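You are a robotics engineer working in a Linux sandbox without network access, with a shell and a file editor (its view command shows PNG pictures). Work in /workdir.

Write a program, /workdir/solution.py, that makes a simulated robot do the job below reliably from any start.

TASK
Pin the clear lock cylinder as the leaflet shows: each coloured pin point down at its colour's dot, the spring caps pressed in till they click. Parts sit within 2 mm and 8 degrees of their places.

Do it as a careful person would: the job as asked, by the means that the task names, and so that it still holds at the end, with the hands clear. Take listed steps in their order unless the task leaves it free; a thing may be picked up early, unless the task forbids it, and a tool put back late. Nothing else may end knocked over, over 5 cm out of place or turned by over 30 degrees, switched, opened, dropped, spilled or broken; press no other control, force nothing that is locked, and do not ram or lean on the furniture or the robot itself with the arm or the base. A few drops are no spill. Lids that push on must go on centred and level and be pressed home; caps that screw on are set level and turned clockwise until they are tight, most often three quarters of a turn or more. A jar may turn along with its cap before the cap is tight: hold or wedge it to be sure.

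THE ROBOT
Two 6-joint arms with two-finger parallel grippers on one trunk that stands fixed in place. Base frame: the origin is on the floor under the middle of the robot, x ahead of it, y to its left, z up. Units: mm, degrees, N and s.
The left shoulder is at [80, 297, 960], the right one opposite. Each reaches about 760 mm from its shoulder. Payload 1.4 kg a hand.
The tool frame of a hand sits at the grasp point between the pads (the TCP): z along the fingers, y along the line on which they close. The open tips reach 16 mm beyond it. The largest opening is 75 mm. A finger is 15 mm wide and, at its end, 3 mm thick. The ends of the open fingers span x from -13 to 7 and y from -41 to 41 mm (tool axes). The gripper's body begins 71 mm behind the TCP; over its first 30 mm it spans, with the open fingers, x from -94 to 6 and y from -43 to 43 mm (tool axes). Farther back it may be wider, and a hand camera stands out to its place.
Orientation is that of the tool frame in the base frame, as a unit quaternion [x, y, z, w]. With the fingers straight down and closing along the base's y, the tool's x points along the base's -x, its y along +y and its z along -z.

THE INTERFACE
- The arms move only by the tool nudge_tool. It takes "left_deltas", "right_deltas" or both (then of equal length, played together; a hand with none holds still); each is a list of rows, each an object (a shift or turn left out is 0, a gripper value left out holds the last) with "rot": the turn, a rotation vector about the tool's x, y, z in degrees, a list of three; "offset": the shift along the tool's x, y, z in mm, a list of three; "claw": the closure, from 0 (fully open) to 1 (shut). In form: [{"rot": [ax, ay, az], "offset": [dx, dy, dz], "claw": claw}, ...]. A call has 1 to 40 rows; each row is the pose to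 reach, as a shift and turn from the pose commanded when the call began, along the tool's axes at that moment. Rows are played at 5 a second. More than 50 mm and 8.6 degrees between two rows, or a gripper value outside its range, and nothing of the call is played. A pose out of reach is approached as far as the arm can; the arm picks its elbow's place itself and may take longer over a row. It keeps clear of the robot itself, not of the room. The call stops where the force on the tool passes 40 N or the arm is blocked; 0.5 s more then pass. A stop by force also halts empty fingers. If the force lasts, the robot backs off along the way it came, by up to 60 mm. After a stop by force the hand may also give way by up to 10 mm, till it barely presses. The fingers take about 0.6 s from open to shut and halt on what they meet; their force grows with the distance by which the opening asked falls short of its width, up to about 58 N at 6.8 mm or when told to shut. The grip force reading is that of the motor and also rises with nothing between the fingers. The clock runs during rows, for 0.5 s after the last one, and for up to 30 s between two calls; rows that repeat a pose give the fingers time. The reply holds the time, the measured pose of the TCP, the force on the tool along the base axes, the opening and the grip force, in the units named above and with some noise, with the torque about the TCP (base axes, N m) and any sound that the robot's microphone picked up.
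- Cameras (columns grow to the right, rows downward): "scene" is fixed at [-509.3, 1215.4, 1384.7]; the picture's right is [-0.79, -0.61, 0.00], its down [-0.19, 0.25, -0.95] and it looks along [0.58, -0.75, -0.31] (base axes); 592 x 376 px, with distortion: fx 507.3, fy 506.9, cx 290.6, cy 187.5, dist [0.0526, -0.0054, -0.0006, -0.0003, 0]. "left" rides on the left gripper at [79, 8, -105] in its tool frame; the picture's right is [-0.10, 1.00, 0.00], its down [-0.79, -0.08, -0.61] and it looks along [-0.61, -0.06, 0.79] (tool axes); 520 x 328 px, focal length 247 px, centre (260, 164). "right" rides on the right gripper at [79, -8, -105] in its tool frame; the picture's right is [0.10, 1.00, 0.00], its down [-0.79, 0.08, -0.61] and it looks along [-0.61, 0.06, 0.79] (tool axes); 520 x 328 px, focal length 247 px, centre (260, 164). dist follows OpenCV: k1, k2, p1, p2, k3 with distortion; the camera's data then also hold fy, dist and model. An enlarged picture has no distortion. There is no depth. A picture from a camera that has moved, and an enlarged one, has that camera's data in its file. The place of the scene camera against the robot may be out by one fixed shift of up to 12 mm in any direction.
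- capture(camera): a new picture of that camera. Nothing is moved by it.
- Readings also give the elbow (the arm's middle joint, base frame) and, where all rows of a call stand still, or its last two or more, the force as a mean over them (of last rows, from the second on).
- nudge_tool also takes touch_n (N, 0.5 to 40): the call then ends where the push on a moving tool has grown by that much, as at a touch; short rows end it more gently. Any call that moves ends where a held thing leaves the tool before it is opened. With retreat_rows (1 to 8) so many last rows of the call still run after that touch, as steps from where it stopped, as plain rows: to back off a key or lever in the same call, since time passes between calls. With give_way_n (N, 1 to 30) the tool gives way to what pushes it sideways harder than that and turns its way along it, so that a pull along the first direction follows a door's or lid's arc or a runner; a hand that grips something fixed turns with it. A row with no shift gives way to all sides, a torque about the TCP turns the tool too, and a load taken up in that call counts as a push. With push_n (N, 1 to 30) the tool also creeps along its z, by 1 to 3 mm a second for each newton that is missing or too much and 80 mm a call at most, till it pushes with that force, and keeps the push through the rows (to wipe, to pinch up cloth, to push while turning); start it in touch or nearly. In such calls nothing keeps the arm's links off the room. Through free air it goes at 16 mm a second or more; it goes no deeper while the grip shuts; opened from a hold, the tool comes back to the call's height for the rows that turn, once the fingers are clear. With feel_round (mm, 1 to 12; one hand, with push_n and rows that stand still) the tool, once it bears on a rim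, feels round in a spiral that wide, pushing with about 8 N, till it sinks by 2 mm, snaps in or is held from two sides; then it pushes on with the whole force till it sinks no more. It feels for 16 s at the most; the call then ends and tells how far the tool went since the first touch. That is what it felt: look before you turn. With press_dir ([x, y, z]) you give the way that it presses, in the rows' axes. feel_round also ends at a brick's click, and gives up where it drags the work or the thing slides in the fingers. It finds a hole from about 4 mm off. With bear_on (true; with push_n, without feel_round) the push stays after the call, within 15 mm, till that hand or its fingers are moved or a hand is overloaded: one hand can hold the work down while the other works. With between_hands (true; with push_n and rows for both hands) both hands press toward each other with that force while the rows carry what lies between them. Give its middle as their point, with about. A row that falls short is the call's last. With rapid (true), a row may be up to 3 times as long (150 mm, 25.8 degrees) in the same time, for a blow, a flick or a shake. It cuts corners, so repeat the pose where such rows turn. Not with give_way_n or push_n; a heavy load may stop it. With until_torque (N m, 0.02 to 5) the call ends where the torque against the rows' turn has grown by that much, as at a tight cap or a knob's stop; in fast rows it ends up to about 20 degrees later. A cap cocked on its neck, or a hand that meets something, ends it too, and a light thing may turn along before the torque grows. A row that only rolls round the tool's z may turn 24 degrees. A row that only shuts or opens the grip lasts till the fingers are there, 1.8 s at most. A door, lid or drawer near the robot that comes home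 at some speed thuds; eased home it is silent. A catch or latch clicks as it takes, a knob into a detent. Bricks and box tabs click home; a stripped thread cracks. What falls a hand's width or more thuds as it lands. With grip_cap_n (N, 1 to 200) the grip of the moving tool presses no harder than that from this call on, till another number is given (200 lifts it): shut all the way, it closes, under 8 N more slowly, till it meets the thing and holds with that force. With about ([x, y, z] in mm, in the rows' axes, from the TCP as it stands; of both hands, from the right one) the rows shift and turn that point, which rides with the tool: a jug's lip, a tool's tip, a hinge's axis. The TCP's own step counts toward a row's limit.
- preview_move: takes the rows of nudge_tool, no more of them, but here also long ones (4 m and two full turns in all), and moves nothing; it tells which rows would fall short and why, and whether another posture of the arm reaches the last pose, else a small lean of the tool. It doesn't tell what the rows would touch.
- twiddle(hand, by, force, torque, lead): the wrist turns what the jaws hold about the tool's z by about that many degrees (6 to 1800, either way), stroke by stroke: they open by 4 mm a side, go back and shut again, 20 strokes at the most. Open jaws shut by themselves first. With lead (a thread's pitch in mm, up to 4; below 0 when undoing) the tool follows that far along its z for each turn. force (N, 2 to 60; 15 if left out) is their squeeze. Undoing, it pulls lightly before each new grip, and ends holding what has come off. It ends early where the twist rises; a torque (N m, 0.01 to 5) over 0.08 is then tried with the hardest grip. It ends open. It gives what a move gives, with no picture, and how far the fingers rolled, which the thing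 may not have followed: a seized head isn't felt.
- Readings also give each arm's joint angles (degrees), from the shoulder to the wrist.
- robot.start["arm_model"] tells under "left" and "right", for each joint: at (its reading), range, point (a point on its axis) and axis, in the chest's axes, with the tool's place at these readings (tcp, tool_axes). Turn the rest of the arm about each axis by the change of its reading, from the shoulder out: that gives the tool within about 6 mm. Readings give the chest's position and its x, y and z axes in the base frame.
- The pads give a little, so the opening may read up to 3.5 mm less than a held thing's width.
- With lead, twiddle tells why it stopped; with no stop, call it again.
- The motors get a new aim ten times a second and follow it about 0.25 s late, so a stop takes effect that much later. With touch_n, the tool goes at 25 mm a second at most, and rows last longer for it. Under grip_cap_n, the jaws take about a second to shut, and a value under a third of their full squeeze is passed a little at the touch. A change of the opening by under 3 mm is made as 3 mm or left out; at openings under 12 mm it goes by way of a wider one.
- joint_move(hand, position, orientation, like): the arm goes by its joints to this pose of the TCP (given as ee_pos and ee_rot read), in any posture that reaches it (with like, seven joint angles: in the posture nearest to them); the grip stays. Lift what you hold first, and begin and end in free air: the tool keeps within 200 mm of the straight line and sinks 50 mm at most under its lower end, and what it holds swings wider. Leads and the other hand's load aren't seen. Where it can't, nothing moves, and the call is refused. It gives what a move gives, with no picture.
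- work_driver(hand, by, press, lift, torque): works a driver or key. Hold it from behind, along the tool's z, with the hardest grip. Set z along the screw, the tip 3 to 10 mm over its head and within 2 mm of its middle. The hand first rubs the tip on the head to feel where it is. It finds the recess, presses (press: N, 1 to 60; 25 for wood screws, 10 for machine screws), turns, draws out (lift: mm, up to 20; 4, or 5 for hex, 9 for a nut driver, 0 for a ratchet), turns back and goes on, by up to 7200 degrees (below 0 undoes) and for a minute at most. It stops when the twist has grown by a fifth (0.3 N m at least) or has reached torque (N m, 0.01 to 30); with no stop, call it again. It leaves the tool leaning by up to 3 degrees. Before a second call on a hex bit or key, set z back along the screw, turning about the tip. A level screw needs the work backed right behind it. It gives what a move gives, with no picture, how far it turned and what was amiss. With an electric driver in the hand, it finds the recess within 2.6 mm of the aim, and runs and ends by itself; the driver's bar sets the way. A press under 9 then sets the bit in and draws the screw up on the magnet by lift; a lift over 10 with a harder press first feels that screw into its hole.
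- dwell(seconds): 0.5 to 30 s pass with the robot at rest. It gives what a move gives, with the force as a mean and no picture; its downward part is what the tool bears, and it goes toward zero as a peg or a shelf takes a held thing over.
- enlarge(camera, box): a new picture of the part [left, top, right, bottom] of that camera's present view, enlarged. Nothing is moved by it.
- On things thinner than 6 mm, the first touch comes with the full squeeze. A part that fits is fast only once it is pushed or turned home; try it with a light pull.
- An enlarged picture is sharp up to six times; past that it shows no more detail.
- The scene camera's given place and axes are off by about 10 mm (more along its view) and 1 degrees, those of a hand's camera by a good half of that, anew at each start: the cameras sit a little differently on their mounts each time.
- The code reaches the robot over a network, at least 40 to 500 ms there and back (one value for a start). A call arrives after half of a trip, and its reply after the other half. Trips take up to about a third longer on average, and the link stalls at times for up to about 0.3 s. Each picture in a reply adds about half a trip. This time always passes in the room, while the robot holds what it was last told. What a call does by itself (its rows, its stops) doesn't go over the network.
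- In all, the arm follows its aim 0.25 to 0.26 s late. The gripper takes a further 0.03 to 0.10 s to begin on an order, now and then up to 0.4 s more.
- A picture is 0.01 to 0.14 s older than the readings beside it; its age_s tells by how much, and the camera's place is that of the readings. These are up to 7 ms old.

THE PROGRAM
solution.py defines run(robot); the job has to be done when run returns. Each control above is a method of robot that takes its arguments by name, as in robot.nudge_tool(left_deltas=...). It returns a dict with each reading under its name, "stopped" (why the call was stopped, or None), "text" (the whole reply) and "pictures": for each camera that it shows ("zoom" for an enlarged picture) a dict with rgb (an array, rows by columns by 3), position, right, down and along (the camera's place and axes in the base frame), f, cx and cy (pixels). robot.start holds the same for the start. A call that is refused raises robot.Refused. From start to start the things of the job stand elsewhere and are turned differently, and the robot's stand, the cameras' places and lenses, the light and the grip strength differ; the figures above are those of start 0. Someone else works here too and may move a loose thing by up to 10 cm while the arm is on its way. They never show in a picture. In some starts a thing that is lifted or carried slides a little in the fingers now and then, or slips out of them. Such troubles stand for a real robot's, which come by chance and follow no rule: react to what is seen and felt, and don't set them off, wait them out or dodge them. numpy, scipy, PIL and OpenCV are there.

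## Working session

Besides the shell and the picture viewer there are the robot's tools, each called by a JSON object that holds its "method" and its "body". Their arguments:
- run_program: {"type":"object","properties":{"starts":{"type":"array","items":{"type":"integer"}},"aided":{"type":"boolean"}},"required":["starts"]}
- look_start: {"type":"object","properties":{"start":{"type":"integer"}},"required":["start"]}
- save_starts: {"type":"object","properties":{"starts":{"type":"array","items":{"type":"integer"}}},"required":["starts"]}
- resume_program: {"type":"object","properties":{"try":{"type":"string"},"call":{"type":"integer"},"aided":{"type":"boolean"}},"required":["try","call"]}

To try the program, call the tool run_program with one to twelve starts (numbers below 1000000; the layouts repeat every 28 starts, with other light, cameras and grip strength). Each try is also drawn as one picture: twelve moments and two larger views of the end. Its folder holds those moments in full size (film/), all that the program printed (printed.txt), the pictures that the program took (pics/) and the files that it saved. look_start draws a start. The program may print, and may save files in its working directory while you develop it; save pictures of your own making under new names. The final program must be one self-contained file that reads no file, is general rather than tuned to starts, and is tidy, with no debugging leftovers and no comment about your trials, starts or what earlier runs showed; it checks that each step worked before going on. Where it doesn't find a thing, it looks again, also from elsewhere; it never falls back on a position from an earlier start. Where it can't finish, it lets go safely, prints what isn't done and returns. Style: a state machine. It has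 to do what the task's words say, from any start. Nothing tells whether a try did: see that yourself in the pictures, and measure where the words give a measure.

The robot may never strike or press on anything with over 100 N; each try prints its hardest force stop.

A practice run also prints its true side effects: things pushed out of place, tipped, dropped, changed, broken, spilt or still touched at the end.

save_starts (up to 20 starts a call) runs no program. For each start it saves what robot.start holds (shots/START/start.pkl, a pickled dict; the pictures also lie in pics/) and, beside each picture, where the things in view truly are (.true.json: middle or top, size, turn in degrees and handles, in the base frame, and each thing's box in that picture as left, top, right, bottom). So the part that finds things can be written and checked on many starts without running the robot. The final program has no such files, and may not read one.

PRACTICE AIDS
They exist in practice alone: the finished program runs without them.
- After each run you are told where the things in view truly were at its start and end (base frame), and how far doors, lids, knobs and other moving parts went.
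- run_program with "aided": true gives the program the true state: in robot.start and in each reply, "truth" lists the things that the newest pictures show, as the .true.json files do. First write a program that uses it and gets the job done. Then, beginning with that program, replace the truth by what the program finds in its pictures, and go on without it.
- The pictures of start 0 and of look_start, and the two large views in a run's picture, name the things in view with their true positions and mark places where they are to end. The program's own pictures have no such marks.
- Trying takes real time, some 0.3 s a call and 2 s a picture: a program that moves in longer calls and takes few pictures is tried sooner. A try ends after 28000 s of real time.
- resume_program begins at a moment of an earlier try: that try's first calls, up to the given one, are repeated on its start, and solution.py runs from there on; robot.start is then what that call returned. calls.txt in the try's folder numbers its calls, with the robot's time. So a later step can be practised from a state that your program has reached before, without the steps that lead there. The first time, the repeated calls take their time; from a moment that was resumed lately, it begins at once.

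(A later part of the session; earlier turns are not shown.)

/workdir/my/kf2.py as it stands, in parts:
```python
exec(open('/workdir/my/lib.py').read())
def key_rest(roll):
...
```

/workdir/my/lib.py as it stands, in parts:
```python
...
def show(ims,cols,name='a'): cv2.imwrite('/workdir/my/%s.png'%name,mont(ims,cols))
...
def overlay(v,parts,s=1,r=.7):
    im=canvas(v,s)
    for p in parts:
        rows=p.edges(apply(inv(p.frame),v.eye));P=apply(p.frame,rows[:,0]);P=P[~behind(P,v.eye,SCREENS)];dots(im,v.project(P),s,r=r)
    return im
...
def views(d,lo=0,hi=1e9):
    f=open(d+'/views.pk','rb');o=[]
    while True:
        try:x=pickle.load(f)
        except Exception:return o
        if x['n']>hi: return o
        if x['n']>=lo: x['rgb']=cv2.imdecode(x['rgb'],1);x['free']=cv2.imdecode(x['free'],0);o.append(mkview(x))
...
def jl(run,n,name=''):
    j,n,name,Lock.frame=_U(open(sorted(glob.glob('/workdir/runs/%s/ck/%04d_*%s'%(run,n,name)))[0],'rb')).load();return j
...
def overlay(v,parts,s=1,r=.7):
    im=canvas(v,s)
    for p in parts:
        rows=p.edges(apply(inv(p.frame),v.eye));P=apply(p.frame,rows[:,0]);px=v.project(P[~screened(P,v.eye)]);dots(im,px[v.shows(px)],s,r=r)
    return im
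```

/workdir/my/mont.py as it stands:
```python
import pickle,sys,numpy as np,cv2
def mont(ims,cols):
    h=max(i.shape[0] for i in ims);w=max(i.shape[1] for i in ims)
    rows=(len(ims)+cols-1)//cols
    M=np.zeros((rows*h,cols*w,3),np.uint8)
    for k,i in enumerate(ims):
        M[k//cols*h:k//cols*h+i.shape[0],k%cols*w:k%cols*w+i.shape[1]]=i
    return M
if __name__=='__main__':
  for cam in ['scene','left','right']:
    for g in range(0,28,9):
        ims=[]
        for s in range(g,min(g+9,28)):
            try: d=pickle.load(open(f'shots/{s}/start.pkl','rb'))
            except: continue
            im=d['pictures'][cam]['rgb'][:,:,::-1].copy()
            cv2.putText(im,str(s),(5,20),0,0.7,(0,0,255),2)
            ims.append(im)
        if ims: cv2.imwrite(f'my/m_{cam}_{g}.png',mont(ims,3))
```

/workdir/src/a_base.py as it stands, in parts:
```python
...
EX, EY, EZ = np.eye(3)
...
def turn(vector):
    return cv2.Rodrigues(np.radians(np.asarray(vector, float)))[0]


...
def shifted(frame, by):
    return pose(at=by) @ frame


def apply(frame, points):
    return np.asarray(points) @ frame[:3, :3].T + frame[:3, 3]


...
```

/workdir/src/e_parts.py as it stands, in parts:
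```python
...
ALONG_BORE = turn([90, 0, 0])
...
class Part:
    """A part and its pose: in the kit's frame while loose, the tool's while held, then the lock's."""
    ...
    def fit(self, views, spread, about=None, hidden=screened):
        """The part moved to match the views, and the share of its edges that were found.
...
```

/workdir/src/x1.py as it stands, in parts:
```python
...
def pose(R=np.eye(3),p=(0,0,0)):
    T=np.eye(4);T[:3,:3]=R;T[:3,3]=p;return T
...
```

View /workdir/my/a.png

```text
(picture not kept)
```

```bash
cd /workdir; cat src/dev.py; ls runs/051_start2025 runs/051_start2025/ck; cat runs/051_start2025/out.txt | cut -c1-220 | tail -60
```

```text
# ---- development harness (not part of the final program)
import sys as _sys, pickle as _pk, time as _tm, os as _os, traceback as _tb
np.set_printoptions(precision=2,suppress=True,linewidth=220)
cv2.setNumThreads(1)
class Rec:
    def __init__(s,robot):
        s._r=robot;s.start=robot.start;s.Refused=robot.Refused;s.n=0;s.truth=robot.start.get('truth');s._f=open('log.pk','wb');s.t=0;s.views=[];s.TR={};s._v=open('views.pk','wb')
        _pk.dump(('start',{},robot.start),s._f)
    def __getattr__(s,name):
        if name.startswith('_'): raise AttributeError(name)
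        def f(**k):
            s.n+=1
            try: r=getattr(s._r,name)(**k)
            except s.Refused as e: print('#%d REFUSED'%s.n,name,e);raise
            s.truth=r.get('truth',s.truth);s.t=r.get('time',s.t)
            for t in r.get('truth') or []: s.TR[t['name'],tuple(t['centre'])]=dict(t,n=s.n)
            _pk.dump((name,k,{**r,'pictures':{}}),s._f)
            if name!='preview_move' and (r['stopped'] or 'short by' in r['text']): print('#%d STOP'%s.n,r['stopped'],[l for l in r['text'].split('\n') if 'short' in l])
            for l in r['text'].split('\n'):
                if 'sound' in l or 'heard' in l: print('#%d'%s.n,l)
            return r
        return f
def dev(main):
    def run(robot):
        out=_sys.stdout;_sys.stdout=open('out.txt','w',buffering=1);t=_tm.time();global R;R=Rec(robot)
        try: main(R)
        except Exception: _tb.print_exc(file=_sys.stdout);print('CRASH',_tb.format_exc()[-80:],file=out)
        while R.views: _flush()
        print('calls',R.n,'real %.0f cpu %.0f'%(_tm.time()-t,_tm.process_time()));R._f.close();_sys.stdout=out
    return run
def D(*a): print('#%d'%R.n,*[round(float(x),2) if isinstance(x,(float,np.floating)) else x for x in a])
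def save(name,obj): _pk.dump(obj,open(name+'.pkl','wb'))
def vd(v): return dict(v.__dict__)
def _st(a): return {k:(vd(v) if k=='wide' else (v.kind,v.frame) if k=='held' and v else v) for k,v in a.__dict__.items() if k not in('robot','other')}
def ckpt(name,arms,extra=None): save('ck_'+name,([_st(a) for a in arms],extra,R.n));D('CKPT',name)
def restore(path):
    st,extra,R.n=_pk.load(open(path,'rb'));arms=[]
    for d in st:
        a=Arm.__new__(Arm);a.__dict__.update(d);a.robot=R;w=View.__new__(View);w.__dict__.update(d['wide']);a.wide=w;a.__dict__.pop('droop',None);a.held=None if d['held'] is None else Part(*d['held']);a.note(a.reply);arms.append(a)
    arms[0].other,arms[1].other=arms[::-1]
    return arms,extra
def draw(name,views,parts):
    ims=[]
    for v in views:
        im=v.rgb[:,:,::-1].copy()
        for p in parts:
            P=apply(p.frame,p.edges(apply(inv(p.frame),v.eye))[:,0]);px=v.project(P)
            for q in px[v.shows(px)]: cv2.circle(im,tuple(np.rint(q*16).astype(int).tolist()),10,(0,255,0),-1,cv2.LINE_AA,4)
        ims.append(im[::-1,::-1])
    cv2.imwrite('d_%03d_%s.jpg'%(R.n,name),np.hstack(ims))
_vo=Arm.view_of
def _view_of(self,picture):
    v=_vo(self,picture);R.views.append((R.n,self.name,self.gap,v))
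    while len(R.views)>8: _flush()
    return v
def _flush():
    n,name,gap,v=R.views.pop(0);d=vd(v);d.update(n=n,arm=name,gap=gap,rgb=cv2.imencode('.png',v.rgb,[cv2.IMWRITE_PNG_COMPRESSION,1])[1],free=cv2.imencode('.png',v.free)[1]);_pk.dump(d,R._v);R._v.flush()
Arm.view_of=_view_of
_fc=fit_camera;_M=[0]
def fit_camera(*a,**k):
    r=_fc(*a,**k);_M[0]=r[2];return r
_loc=Arm.locate
def _locate(self,*a,**k):
    b=self.tool();ok=_loc(self,*a,**k);D('  loc',self.name,'OK' if ok else 'FAIL',_M[0],-self.miss(b,(0,0,10))[:3].round(1),'lock',np.r_[(Lock.to_kit(LOCK_MIDDLE)-LOCK_MIDDLE)[:2],turn_of(Lock.frame)[2]].round(1));return ok
Arm.locate=_locate
# ---- job logging and checkpoints
import io as _io
class _P(_pk.Pickler):
    def persistent_id(s,o):
        if isinstance(o,Rec): return 'R'
        if isinstance(o,type) and globals().get(o.__name__) is o and o.__name__ in('Arm','View','Part','Site','Grip','Stand','Plan','Job'): return o.__name__
class _U(_pk.Unpickler):
    def persistent_load(s,i): return globals().get(i)
def jload(path):
    j,n,name,Lock.frame=_U(open(path,'rb')).load()
    return j,n,name
def resume(d,n):
    import glob
    j,R.n,name=jload(sorted(glob.glob('/workdir/runs/%s/ck/%04d_*'%(d,n)))[0]);D('RESUMED',d,name);return j,getattr(j,name)
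def _pd(p): return '%s(%.1f,%.1f,%.1f %s)'%(p.kind,*p.middle,'h%d t%d'%(heading(p.axis),angle(p.axis,EZ)) if p.small else turn_of(p.frame[:3,:3]@ALONG_BORE.T).round(1))
def _state(name):
    f=getattr(Job,name)
    def g(self):
        _os.makedirs('ck',exist_ok=True);R.k=R.__dict__.get('k',0)+1
        with open('ck/%04d_%03d_%s'%(R.n,R.k,name),'wb') as o: _P(o).dump((self,R.n,name,Lock.frame))
        D('==',name,'t=%.0f'%R.t);r=f(self)
        if name in('choose','rescue') and r==self.approach:
            p=self.plan;D('PLAN',_pd(self.part),p.arm.name,p.site.name,p.site.hole,'cost',p.cost,p.grip.cost,p.pick.cost,'w',p.grip.width,p.pick.gap,'z',p.grip.frame[:3,2].round(2),p.arm.solve(p.pick.tool).round())
        if name=='survey': D('LOOSE',dict(self.missing()),' '.join(map(_pd,self.loose)))
        if name=='read_dots': D(self.dots)
        return r
    g.__name__=name;setattr(Job,name,g)
for _n in 'wake survey read_dots rescue choose approach grasp carry lay_down slide_in push_home check_seat drop_in press inspect recover finish straighten tamp shove'.split():
    if hasattr(Job,_n): _state(_n)
_bf=best_fit
def best_fit(part,fit,guesses,good):
    S=[]
    def f(*a):
        r=fit(*a);S.append(r[1]);return r
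    p,sh=_bf(part,f,guesses,good);D('  fit',sh,'(%.2f %d)'%(S[0],len(S)),_pd(p),'d',(p.middle-part.middle).round(1),turn_of(inv(part.frame)@p.frame).round(1));return p,sh
_sil=seen_in_lock
def seen_in_lock(part,views):
    f=Part.fit;S=[]
    def g(*a,**k):
        r=f(*a,**k);S.append(r);return r
    Part.fit=g;r=_sil(part,views);Part.fit=f;D('  inlock',r,S[0][1],_pd(S[0][0]));return r
_cf=confirm
def confirm(part,views,rods):
    p=_cf(part,views,rods);draw('pre_'+part.kind+('' if p else '_FAIL'),views,[p or part])
    if p and p.small: D('  discord',discord(views,p.kind,p.middle[None],p.axis))
    return p
_fh=fit_in_hand
def fit_in_hand(held,tool,views):
    p=_fh(held,tool,views);draw('hand_'+held.kind+('' if p else '_FAIL'),views,[Part(held.kind,tool@(p or held).frame)]);return p
def _mv(name):
    f=getattr(Arm,name)
    def g(self,*a,**k):
        r=f(self,*a,**k)
        if self.knows_fingers:
            if self.held: p=self.load();w=('tip',p.tip.round(1),(np.degrees(p.axis[:2]) if p.small else turn_of(p.frame[:3,:3]@ALONG_BORE.T)).round(1))
            else: w=('pad',apply(self.tool(),(0,0,12)).round(1))
            if name in('trim','glide') and not self.held: w+=('miss',self.miss(a[0],(0,0,12)).round(1))
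            D('   ',name,*w,'F',self.reply[self.name+'_ft_force'],'gap',self.gap)
        return r
    setattr(Arm,name,g)
for _n in('glide','trim','lean','grip'): _mv(_n)
_dc=dot_colours
def dot_colours(v):
    r=_dc(v);D('dots',r);return r
_fl=find_leaflet
def find_leaflet(v):
    r=_fl(v);D('leaflet',None if r is None else (r[:2,3],turn_of(r)[2].round()));return r
_sel=select
def select(c,wanted,known,least):
    r=_sel(c,wanted,known,least);D('SELECT',dict(wanted),least,' '.join('%s%d'%(p.kind[:3],100*s) for s,p in sorted(c,key=lambda e:-e[0]) if p in r));return r
runs/051_start2025:
calls.txt
ck
d_184_hand_key.jpg
d_230_pre_key.jpg
d_242_hand_key.jpg
d_278_pre_key.jpg
d_292_hand_key.jpg
film
film.png
log.pk
out.txt
pics
printed.txt
solution.py
views.pk

runs/051_start2025/ck:
0193_001_recover
0194_002_survey
0226_003_rescue
0226_004_choose
0226_005_approach
0230_006_grasp
0246_007_recover
0247_008_survey
0274_009_rescue
0274_010_choose
0274_011_approach
0278_012_grasp
0301_013_recover
0302_014_survey
0448_015_rescue
0448_016_choose
0448_017_recover
0449_018_survey
0527_019_rescue
0527_020_finish
#319   loc right OK 0.73 [ 0.  -0.1 -0.2] lock [ 0.3 -0.2  0.1]
#325   loc right OK 0.69 [-0.3  0.2 -0.4] lock [ 0.3 -0.2  0.1]
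#330   loc right OK 0.67 [-0.4  0.1 -0.2] lock [ 0.3 -0.2  0.1]
#330 KEYS -0.12 key(82.2,-207.8,47.1 [ 4.4 -1.9  0.5]) -0.13 key(82.2,-206.4,49.1 [ 6.1 -1.2  0.6]) -0.14 key(81.0,-184.7,49.2 [-1.   0.7 -0.3]) -0.15 key(82.3,-184.0,46.7 [-0.7 -0.3  0.1]) stowed -0.12
#330 SELECT {'key': 1} 0.37 
#336   loc right OK 0.78 [ 0.3 -0.3  0.1] lock [ 0.2 -0.2  0.1]
#342   loc right OK 0.78 [-0.2 -0.1  0.1] lock [ 0.2 -0.2  0.1]
#347   loc right OK 0.82 [ 0.  -0.4  0.3] lock [ 0.1  0.1 -0. ]
#347 KEYS -0.14 key(81.9,-205.5,48.4 [ 0.8 -3.   0.2]) -0.15 key(82.2,-205.5,44.3 [ 0.6 -2.8  0.2]) -0.16 key(82.7,-206.1,49.8 [ 5.1 -0.   0. ]) -0.16 key(81.6,-184.2,48.0 [-0.7 -0.5  0.1]) stowed -0.15
#347 SELECT {'key': 1} 0.35 
#349     grip pad [-256.6  505.7  252.7] F [-0.3, 0.4, -0.2] gap 0.0
#354   loc left OK 0.83 [0.  0.4 0.3] lock [ 0.1  0.1 -0. ]
#359   loc left OK 0.85 [-1.1  0.5 -0.8] lock [ 0.  -0.2  0. ]
#364   loc left OK 0.88 [ 0.  -0.4  0.3] lock [ 0.1 -0.1 -0. ]
#369   loc left OK 0.96 [-0.7 -0.6  0.4] lock [-0. -0.  0.]
#375   loc left OK 0.91 [ 0.2  0.2 -0. ] lock [ 0.3 -0.   0. ]
#380   loc left OK 0.88 [-0.3 -0.2 -0.1] lock [ 0.2  0.1 -0. ]
#390   loc left OK 0.85 [-0.9  0.  -0.5] lock [ 0.2  0.1 -0. ]
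#395   loc left OK 0.89 [-0.2 -0.4 -0.1] lock [ 0.2  0.1 -0. ]
#401   loc right OK 0.85 [ 0.1  0.5 -0.2] lock [ 0.2  0.1 -0. ]
#411   loc right OK 0.78 [-0.  -0.3  0. ] lock [ 0.2  0.1 -0. ]
#426   loc right OK 0.77 [ 0.7 -0.2  0.1] lock [ 0.2 -0.  -0. ]
#426 KEYS -0.11 key(81.1,-214.1,46.2 [ 2.9 -0.9 -0.1]) -0.12 key(82.1,-200.2,49.9 [ 3.3 -0.3  0.9]) -0.12 key(81.3,-206.4,46.9 [ 3.2 -0.9 -0.2]) -0.14 key(80.9,-200.3,47.4 [4.6 2.7 0. ]) stowed -0.12
#426 SELECT {'key': 1} 0.2 
#432   loc left OK 0.94 [-0.3 -0.5 -0.3] lock [ 0.2 -0.  -0. ]
#438   loc left OK 0.89 [0.  0.2 0.2] lock [ 0.2 -0.  -0. ]
#443   loc left OK 0.94 [ 0.6 -0.4  0.1] lock [ 0.2 -0.  -0. ]
#448   loc left OK 0.97 [-0.3 -0.3 -0.1] lock [ 0.2 -0.  -0. ]
#448 KEYS -0.11 key(81.1,-214.1,46.2 [ 2.9 -0.9 -0.1]) -0.12 key(82.1,-200.2,49.9 [ 3.3 -0.3  0.9]) -0.12 key(81.3,-206.4,46.9 [ 3.2 -0.9 -0.2]) -0.14 key(80.9,-200.3,47.4 [4.6 2.7 0. ]) stowed -0.12
#448 SELECT {'key': 1} 0.2 
#448 LOOSE {'key': 1} cap(-121.9,-50.2,30.7 h141 t0) cap(-122.0,-92.1,30.9 h-33 t0) cap(-122.0,34.0,30.8 h-64 t0) cap(-121.9,-8.0,30.9 h-124 t0) blue(-32.1,222.1,26.8 h-59 t0) green(-89.0,199.0,23.6 h-112 t0) yellow(-159
#448 == rescue t=832
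#448 == choose t=832
Setback: no key is found within reach
#448 == recover t=832
#449 == survey t=866
#454   loc left OK 0.92 [ 1.1 -0.1 -0.2] lock [ 0.1 -0.1 -0. ]
#459   loc left OK 0.92 [-0.6 -0.3 -0.2] lock [ 0.2 -0.  -0.1]
#465   loc left OK 0.8 [ 0.4 -0.  -0.3] lock [ 0.1 -0.  -0. ]
#470   loc left OK 0.93 [0.1 0.7 0.4] lock [ 0.2 -0.1  0. ]
#475   loc left OK 0.89 [-0. -0.  0.] lock [-0.   0.2 -0. ]
#480   loc left OK 0.91 [-0.4 -0.2 -0.1] lock [-0.   0.2 -0. ]
#485   loc left OK 0.93 [ 0.1 -0.9 -0. ] lock [-0.   0.2 -0. ]
#491   loc right OK 0.75 [ 0.1 -0.4  0.2] lock [-0.   0.2 -0. ]
#496   loc right OK 0.78 [ 0.1 -0.3 -0.2] lock [0.3 0.1 0. ]
#501   loc right OK 0.84 [-0.1 -0.6 -0.1] lock [ 0.1  0.1 -0. ]
#506   loc right OK 0.97 [ 0.6 -0.  -0.2] lock [ 0.1  0.  -0. ]
#506 KEYS -0.06 key(81.6,-210.5,48.4 [ 3.5 -0.5 -0.4]) -0.06 key(82.7,-185.5,44.4 [ 0.8 -1.2 -0.3]) -0.07 key(82.8,-185.4,44.1 [ 0.7 -0.7 -0.3]) -0.07 key(82.8,-185.4,44.4 [ 0.9 -0.9 -0.3]) stowed -0.05
#506 SELECT {'key': 1} 0.2 
#512   loc left OK 0.91 [ 0.5 -0.5 -0.1] lock [ 0.1  0.  -0. ]
#517   loc left OK 0.84 [ 0.2  0.1 -0.2] lock [ 0.  -0.1 -0. ]
#522   loc left OK 0.96 [-0.6  0.  -0.2] lock [ 0.  -0.1 -0. ]
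#527   loc left OK 0.92 [-0.1 -0.4 -0.2] lock [ 0.  -0.1 -0. ]
#527 KEYS -0.06 key(81.7,-200.5,45.9 [ 2.5 -0.5  0.9]) -0.06 key(82.1,-172.3,46.5 [-3.8 -0.5  0.5]) -0.06 key(82.5,-186.4,44.7 [ 1.5 -1.6  0.3]) -0.07 key(81.6,-211.0,48.8 [ 4.5 -0.6 -0.4]) stowed -0.05
#527 SELECT {'key': 1} 0.2 
#527 LOOSE {'key': 1} cap(-121.9,-50.2,30.7 h141 t0) cap(-122.0,-92.1,30.9 h-33 t0) cap(-122.0,34.0,30.8 h-64 t0) cap(-121.9,-8.0,30.9 h-124 t0) blue(-32.1,222.1,26.8 h-59 t0) green(-89.0,199.0,23.6 h-112 t0) yellow(-159
#527 == rescue t=993
#527 == finish t=993
Not done: the key is not in; chamber 1 lacks its key pin; chamber 2 lacks its key pin; chamber 3 lacks its key pin; chamber 4 lacks its key pin; chamber 5 lacks its key pin; chamber 6 lacks its key pin
calls 528 real 607 cpu 130
```

```bash
cd /workdir; sed -n 1,356p src/b_edges.py
```

```text
# ---------------------------------------------------------------- pictures and edge fitting


class View:
    """One picture, with the camera's pose and the pixels that the hand hides."""

    def __init__(self, picture, camera=None, hidden=()):
        self.rgb = picture['rgb']
        self.f = picture['f']
        self.centre = np.array([picture['cx'], picture['cy']]) - .5
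        self.size = np.array(self.rgb.shape[1::-1])
        self.camera = camera
        self.free = np.ones(self.rgb.shape[:2], np.uint8)
        self.hide(hidden)

    def hide(self, bodies):
        for body in bodies:
            hull = cv2.convexHull(np.clip(self.pixels(body), -2e4, 2e4).astype(np.int32))
            cv2.fillConvexPoly(self.free, hull, 0)

    @property
    def eye(self):
        return self.camera[:3, 3]

    def smooth(self):
        return cv2.GaussianBlur(self.rgb.astype(np.float32), (0, 0), .8)

    def pixels(self, local):
        return local[..., :2] / np.maximum(local[..., 2:], 1) * self.f + self.centre

    def project(self, points):
        return self.pixels((np.asarray(points) - self.eye) @ self.camera[:3, :3])

    def ray(self, pixel):
        flat = (np.asarray(pixel, float) - self.centre) / self.f
        return unit(np.concatenate([flat, np.ones_like(flat[..., :1])], -1) @ self.camera[:3, :3].T)

    def at_height(self, pixel, z):
        ray = self.ray(pixel)
        return self.eye + ray * ((z - self.eye[2]) / np.minimum(ray[..., 2], -1e-3))[..., None]

    def scale(self, point):
        """Pixels to the millimetre at a point."""
        return self.f / np.maximum((np.asarray(point) - self.eye) @ self.camera[:3, 2], 1)

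    def shows(self, pixel, margin=3):
        inside = ((pixel > margin) & (pixel < self.size - 1 - margin)).all(-1)
        index = np.clip(pixel, 0, self.size - 1).astype(int)
        return inside & (self.free[index[..., 1], index[..., 0]] > 0)


def joined(upper, lower):
    """Two pictures put together with their exposures matched, rows and columns swapped."""
    gain = np.sqrt(np.median((upper[-2:] + 1.) / (lower[:2] + 1.)))
    whole = np.clip(np.vstack([upper / gain, lower * gain]), 0, 255).astype(np.uint8)
    return np.ascontiguousarray(whole.swapaxes(0, 1))


def sample(image, pixels):
    pixels = np.asarray(pixels, np.float32)
    flat = pixels.reshape(-1, 2)
    padded = np.resize(flat, (len(flat) // 512 + 1, 512, 2))
    values = cv2.remap(image, padded, None, cv2.INTER_LINEAR, borderMode=cv2.BORDER_REPLICATE)
    values = values.reshape(-1, *image.shape[2:])[:len(flat)]
    return values.reshape(*pixels.shape[:-1], *image.shape[2:])


def behind(points, eye, boxes):
    """Which points a box (low corner, high corner) hides from the eye."""
    boxes = np.asarray(boxes, float)
    way = (eye - points)[:, None] + 1e-9
    a = (boxes[:, :3] + .3 - points[:, None]) / way
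    b = (boxes[:, 3:] - .3 - points[:, None]) / way
    near, far = np.minimum(a, b).max(2), np.maximum(a, b).min(2)
    return ((near < far) & (far > 0) & (near < 1)).any(1)


def behind_rods(points, eye, rods):
    """Which points a rod (middle, axis, half length, radius) hides from the eye."""
    if not len(rods):
        return np.zeros(len(points), bool)
    middle, axis, half, radius = map(np.array, zip(*rods))
    start, way = eye - middle, points - eye
    level, climb = (start * axis).sum(1), way @ axis.T + 1e-9
    a = (way**2).sum(1)[:, None] - climb**2
    b = way @ start.T - climb * level
    root = np.sqrt(np.maximum(b**2 - a * ((start**2).sum(1) - level**2 - radius**2), 0))
    ends = (-half - level) / climb, (half - level) / climb
    near = np.maximum((-b - root) / a, np.minimum(*ends))
    far = np.minimum((root - b) / a, np.maximum(*ends))
    return ((near < far) & (far > 0) & (near < 1)).any(1)


class Edges:
    """Points on a model's edges: place, tangent, brighter side and the two faces' normals."""

    def __init__(self):
        self.rows = np.zeros((0, 5, 3))

    def add(self, points, tangents, faces, bright=(0, 0, 0)):
        new = np.stack(np.broadcast_arrays(points, unit(tangents), bright, faces[0], faces[-1]), 1)
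        self.rows = np.concatenate([self.rows, new])

    def line(self, a, b, count, faces, bright=(0, 0, 0)):
        points = np.linspace(a, b, count + 2)[1:-1]
        self.add(points, np.subtract(b, a), faces, bright)

    def circle(self, middle, radius, normal, count, outside=0):
        a = np.arange(count)[:, None] * 2 * np.pi / count
        u = unit(np.cross(normal, (.3, .5, .8)))
        out = np.cos(a) * u + np.sin(a) * np.cross(normal, u)
        self.add(middle + radius * out, np.cross(normal, out), [normal], outside * out)

    def box(self, box, spacing, outside=0, uprights=0):
        x0, y0, _, x1, y1, z = box
        corners, sides = [(x0, y0), (x1, y0), (x1, y1), (x0, y1)], [-EY, EX, EY, -EX]
        for i in range(4):
            a, b = np.array([*corners[i], z]), np.array([*corners[i - 3], z])
            self.line(a, b, max(1, int(norm(a - b) / spacing)), [EZ, sides[i]], outside * sides[i])
            if uprights:
                self.line([*corners[i], MAT_Z + 5], a, uprights, [sides[i - 1], sides[i]])

    def facing(self, eye):
        toward = eye - self.rows[:, :1]
        return self.rows[((toward * self.rows[:, 3:]).sum(2) > 0).any(1), :3]


def screened(points, eye, boxes=(*HOLDER_BLOCKS, RACK_BLOCK, *POSTS)):
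    """Which points the lock or the board's fixtures hide from the eye."""
    housing = PLINTH, TOWER, block(LOCK_X, 40, 28, 63, 76)
    return behind(points, eye, boxes) | behind(Lock.from_kit(points), Lock.from_kit(eye), housing)


def board_edges():
    edges = Edges()
    edges.box((BOARD[0] + 2, BOARD[2] + 2, 0, BOARD[1] - 2, BOARD[3] - 2, MAT_Z), 12, 1)
    for box in HOLDER_BLOCKS:
        edges.box(box, 8, -1)
    for box in [RACK_BLOCK, *POSTS]:
        edges.box(box, 8, -1, 3)
    for x, y in HOLDERS:
        edges.circle((x, y, HOLDER_Z), 6.3, EZ, 10, 1)
    for x, y in RACK:
        edges.circle((x, y, RACK_Z), 6.2, EZ, 8, 1)
    return edges


def lock_edges():
    edges = Edges()
    edges.box(PLINTH, 12)
    edges.box(TOWER, 6)
    for y in CHAMBERS:
        edges.circle((DOT_X, y, DOT_Z), 5, EZ, 12, -1)
        edges.circle((LOCK_X, y, LOCK_TOP), 6.45, EZ, 12)
    arc = np.radians(np.arange(5, 65, 9))[:, None]
    for x, side in ((TOWER[0], -EX), (TOWER[3], EX)):
        edges.line((x, LOCK_FRONT, LOCK_TOP - 2), (x, LOCK_BACK, LOCK_TOP - 2), 20, [side])
        out = np.cos(arc) * side + np.sin(arc) * EZ
        for y, end in ((LOCK_FRONT, -EY), (LOCK_BACK, EY)):
            foot, top = np.array([x, y, 92]), np.array([x, y, LOCK_TOP])
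            edges.line(foot, top, 7, [end, side])
            edges.line(foot - 1.6 * end, top - 1.6 * end, 7, [-end, side])
            edges.add((LOCK_X, y, BORE_Z) + 34 * out, np.cross(EY, out), [end, out])
            edges.line((LOCK_X, y, 23) + 34 * side, (LOCK_X, y, BORE_Z) + 34 * side, 6, [end])
    for y, end in ((LOCK_FRONT, -EY), (LOCK_BACK, EY)):
        edges.circle((LOCK_X, y, BORE_Z), BORE_R, end, 24)
    return edges


BOARD_EDGES, LOCK_EDGES = board_edges(), lock_edges()


class Trace:
    """A rigid model's edges in one view. place(x) takes them into the camera's frame."""

    STEP = .5

    def __init__(self, view, image, rows, place, x):
        self.view, self.place = view, place
        frame = place(x)
        at = view.pixels(apply(frame, rows[:, 0]))
        seen = view.shows(at)
        rows, self.at = rows[seen], at[seen]
        self.points = rows[:, 0]
        along = unit(view.pixels(apply(frame, rows[:, 0] + .1 * rows[:, 1])) - self.at)
        self.across, self.along = along[:, ::-1] * (1, -1), along
        bright = view.pixels(apply(frame, rows[:, 0] + .1 * rows[:, 2])) - self.at
        self.sign = np.sign((bright * self.across).sum(1)) * rows[:, 2].any(1)
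        self.slopes = np.stack([self.offsets(x + .01 * e) / .01 for e in np.eye(len(x))], 1)
        self.image = image

    def offsets(self, x):
        moved = self.view.pixels(apply(self.place(x), self.points))
        return ((moved - self.at) * self.across).sum(1)

    def contrast(self, reach):
        """Edge strength across each point, from -reach to reach pixels."""
        steps = np.arange(-reach - self.STEP, reach + 1.1 * self.STEP, self.STEP)
        line = self.at[:, None] + self.across[:, None] * steps[:, None]
        values = sum(sample(self.image, line + k * self.along[:, None]) for k in (-1.2, 0, 1.2)) / 3
        strength = norm(values[:, 2:] - values[:, :-2])
        rising = values[:, 2:].max(2) - values[:, :-2].max(2)
        return strength * np.where(rising * self.sign[:, None] < 0, .1, 1)


def best_guess(contrast, slopes, spread, reach, draws=500):
    """Searches the prior for the step that lays most points on edges."""
    rng = np.random.default_rng(0)
    ridge = np.maximum(contrast - .7 * cv2.blur(contrast, (17, 1)), 0)
    reward = (ridge / (ridge + 5)).astype(np.float32)
    pick = rng.permutation(len(slopes))[:260]
    reward, slopes = reward[pick], slopes[pick]
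    root, rows = np.linalg.cholesky(spread), np.arange(len(pick))
    best = np.zeros((1, len(spread)))
    for width in (1, .5, .25, .12):
        tries = best[rng.integers(len(best), size=draws)]
        tries = np.vstack([best, tries + width * rng.normal(size=tries.shape)])
        blurred = cv2.GaussianBlur(reward, (0, 1), max(1, width * reach * .3), sigmaY=.1)
        index = np.rint((tries @ root.T @ slopes.T + reach) / Trace.STEP).astype(int)
        within = (index >= 0) & (index < reward.shape[1])
        score = (blurred[rows, np.clip(index, 0, reward.shape[1] - 1)] * within).mean(1)
        best = tries[np.argsort(.002 * (tries**2).sum(1) - score)[:12]]
    return root @ best[0]


def nearest_edges(contrast, reach):
    """For each point the offset of its edge and how much that edge counts."""
    steps = np.arange(contrast.shape[1]) * Trace.STEP - reach
    left, middle, right = contrast[:, :-2], contrast[:, 1:-1], contrast[:, 2:]
    merit = np.sqrt(middle) * (middle >= left) * (middle > right) * np.exp(-(steps[1:-1] / reach)**2)
    rows, peak = np.arange(len(contrast)), merit.argmax(1)
    a, b, c = left[rows, peak], middle[rows, peak], right[rows, peak]
    fine = np.clip(.5 * (a - c) / np.minimum(a - 2 * b + c, -1e-6), -1, 1)
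    return steps[peak + 1] + Trace.STEP * fine, np.clip((b - 3) / 10, 0, 1) * (merit.max(1) > 0)


def fit_edges(views, outline, place, spread, search=True, slack=.7):
    """Fits a model to edges in the views.

    x is the model's unknown step, with prior covariance spread; place(x, view) is the model's
    pose in the view's camera and outline(eye, x, view) its edges as seen from there.
    Returns x, the information that the pictures gave, and the share of points on edges.
    """
    x, images = np.zeros(len(spread)), [view.smooth() for view in views]

    def trace():
        traces = [Trace(view, image, outline(inv(place(x, view))[:3, 3], x, view),
                        lambda step, view=view: place(step, view), x)
                  for view, image in zip(views, images)]
        return traces, np.concatenate([t.slopes for t in traces])

    traces, slopes = trace()
    if len(slopes) < 12:
        return x, np.zeros_like(spread), 0.
    doubt = np.percentile(np.sqrt((slopes @ spread * slopes).sum(1)), 80)
    if search and doubt > .8:
        reach = int(np.clip(3 * doubt, 3, 30))
        x = best_guess(np.concatenate([t.contrast(reach) for t in traces]), slopes, spread, reach)
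    for reach in (4, 3, 2, 2):
        traces, slopes = trace()
        if len(slopes) < 12:
            return x, np.zeros_like(spread), 0.
        miss, trust = nearest_edges(np.concatenate([t.contrast(reach) for t in traces]), reach)
        step = np.zeros_like(x)
        for _ in range(3):
            left = miss - slopes @ step
            weight = trust / (1 + (left / (.5 * reach * slack))**2)**2 / slack**2
            information = slopes.T @ (slopes * weight[:, None])
            step = np.linalg.solve(information + inv(spread),
                                   slopes.T @ (weight * miss) - inv(spread) @ x)
        x = x + step
    return x, information, float(np.mean(np.sqrt(trust) * (np.abs(left) < 1.2 * slack)))


def fit_camera(views, camera, spread, rods=(), slip=.3):
    """Corrects a camera's pose by those edges of board and lock that the rods don't hide.

    The lock may have slid by about slip mm. Returns what fit_edges does, and the lock's frame.
    """
    of_lock = [copy.copy(view) for view in views]

    def model(x, view):
        return Lock.slid(*x[6:]) if view in of_lock else pose()

    def place(x, view):
        return inv(camera @ twist(x[:6])) @ model(x, view)

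    def outline(eye, x, view):
        rows = (LOCK_EDGES if view in of_lock else BOARD_EDGES).facing(eye)
        rows = rows[view.shows(view.pixels(apply(place(x, view), rows[:, 0])))]
        points, eye = apply(model(x, view), rows[:, 0]), apply(model(x, view), eye)
        return rows[~screened(points, eye) & ~behind_rods(points, eye, rods)]

    sliding = np.diag([slip, slip, slip / 2])**2
    x, both, share = fit_edges(views + of_lock, outline, place, block_diag(spread, sliding))
    information = both[:6, :6] - both[:6, 6:] @ np.linalg.solve(both[6:, 6:] + inv(sliding), both[6:, :6])
    return x[:6], information, share, Lock.slid(*x[6:])


def round_spots(view):
    """Small ellipses in a picture: column, row, long diameter, and whether dark inside."""
    value = cv2.resize(view.smooth().max(2), None, fx=2, fy=2, interpolation=cv2.INTER_CUBIC)
    found = []
    for level in range(50, 240, 18):
        contours, nesting = cv2.findContours((value > level).astype(np.uint8), cv2.RETR_CCOMP,
                                             cv2.CHAIN_APPROX_NONE)
        for k, contour in enumerate(contours):
            if not 18 < len(contour) < 200:
                continue
            middle, axes, slant = cv2.fitEllipse(contour)
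            if not 4 < min(axes) > max(axes) / 4:
                continue
            radii = norm((contour[:, 0] - middle) @ turn([0, 0, slant])[:2, :2] * 2 / axes)
            if np.abs(radii - 1).max() * min(axes) < 2.4:
                found.append((*(np.array(middle) - .5) / 2, max(axes) / 2, nesting[0, k, 3] >= 0))
    found, spots = np.array(found).reshape(-1, 4), []
    while len(found):
        same = norm(found[:, :2] - found[0, :2]) < 2
        if same.sum() > 1:
            spots.append(np.median(found[same], 0))
        found = found[~same]
    return np.array(spots).reshape(-1, 4)


MARKS = np.array([(x, y, HOLDER_Z) for x, y in HOLDERS] + [(x, y, RACK_Z) for x, y in RACK]
                 + [(DOT_X, y, DOT_Z) for y in CHAMBERS], float)
MARK_IS_HOLE = MARKS[:, 0] != DOT_X


def find_kit(view):
    """The camera's pose from the kit's holes and dots, given only its rough height and slope."""
    spots, guesses = round_spots(view), {}
    alike = (spots[:, 3:] == MARK_IS_HOLE)
    loose = np.diag(1 / np.array([30, 30, 30, 4, 4, 4.])**2)
    for spot, mark in zip(*np.nonzero(alike)):
        start = shifted(view.camera, MARKS[mark] - view.at_height(spots[spot, :2], MARKS[mark, 2]))
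        if not 7 < spots[spot, 2] * apply(inv(start), MARKS[mark])[2] / view.f < 18:
            continue
        x = np.zeros(6)
        for reach in (8, 8, 6, 4, 2):
            at, *moved = [view.pixels(apply(inv(start @ twist(x + .01 * e)), MARKS))
                          for e in np.eye(7, 6, -1)]
            i, j = np.nonzero(alike & (norm(spots[:, None, :2] - at) < reach))
            if len(i) < 3:
                break
            slopes = ((np.stack(moved, -1) - at[..., None]) / .01)[j].reshape(-1, 6)
            x = x + np.linalg.solve(slopes.T @ slopes + loose,
                                    slopes.T @ (spots[i, :2] - at[j]).ravel() - loose @ x)
        if len(i) >= 7:
            guesses[tuple(i), tuple(j)] = start @ twist(x)
    best, best_share = None, .45
    for pairs in sorted(guesses, key=lambda pairs: -len(pairs[0]))[:4]:
        x, _, share, _ = fit_camera([view], guesses[pairs], np.diag([2, 2, 2, .4, .4, .4])**2)
        if share > best_share:
            best, best_share = guesses[pairs] @ twist(x), share
    return best
```

```bash
cd /workdir; export OMP_NUM_THREADS=1 OPENBLAS_NUM_THREADS=1; cat > my/kf3.py <<'E'
exec(open('/workdir/my/lib.py').read())
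j=jl('051_start2025',448,'choose')
V=[v for v in views('/workdir/runs/051_start2025',305,348) if v.size[0]>1000]
print([(v.n,v.arm) for v in V])
res=[]
for roll in (90,-90):
  for yaw in (10,15,20):
    f=pose(turn(yaw*EZ)@ALONG_BORE@turn(roll*EZ));f=shifted(f,np.array([14,-124,14])-apply(f,(0,-4.7,100)))
    p=Part('key',f)
    for sp in ([.5,4,4,3,.5,.5],[.5,2,2,1,.5,.5],[.5,1,1,1,.5,.5]):
        p,s=p.fit(V,np.diag(sp)**2)
    print(roll,yaw,s,p.middle,p.axis);res.append((s,p))
s,p=max(res,key=lambda e:e[0]);print(repr(p.frame.round(4).tolist()))
show([overlay(v,[p])[::1,::1] for v in V[:4]],2)
E
python3 my/kf3.py
```

```text
[(308, 'right'), (313, 'right'), (318, 'right'), (325, 'right'), (330, 'right'), (336, 'right'), (342, 'right'), (347, 'right')]
90 10 0.004950122039307816 [   9.92 -124.42   14.  ] [ 0.18 -0.98 -0.  ]
90 15 0.0038981359123703655 [   7.71 -125.49   14.  ] [ 0.23 -0.97 -0.  ]
90 20 0.00505571554277732 [   8.34 -125.93   13.98] [ 0.36 -0.93  0.  ]
-90 10 0.0013202965544077037 [  19.41 -125.12   14.01] [ 0.18 -0.98 -0.  ]
-90 15 0.01393221674815252 [   8.28 -125.79   13.89] [ 0.27 -0.96  0.  ]
-90 20 0.002524474870165726 [  18.96 -121.72   14.  ] [ 0.36 -0.93  0.  ]
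[[0.0009, 0.962, 0.2731, -18.967], [-0.0005, 0.2731, -0.962, -29.8378], [-1.0, 0.0008, 0.0007, 13.8153], [0.0, 0.0, 0.0, 1.0]]
```

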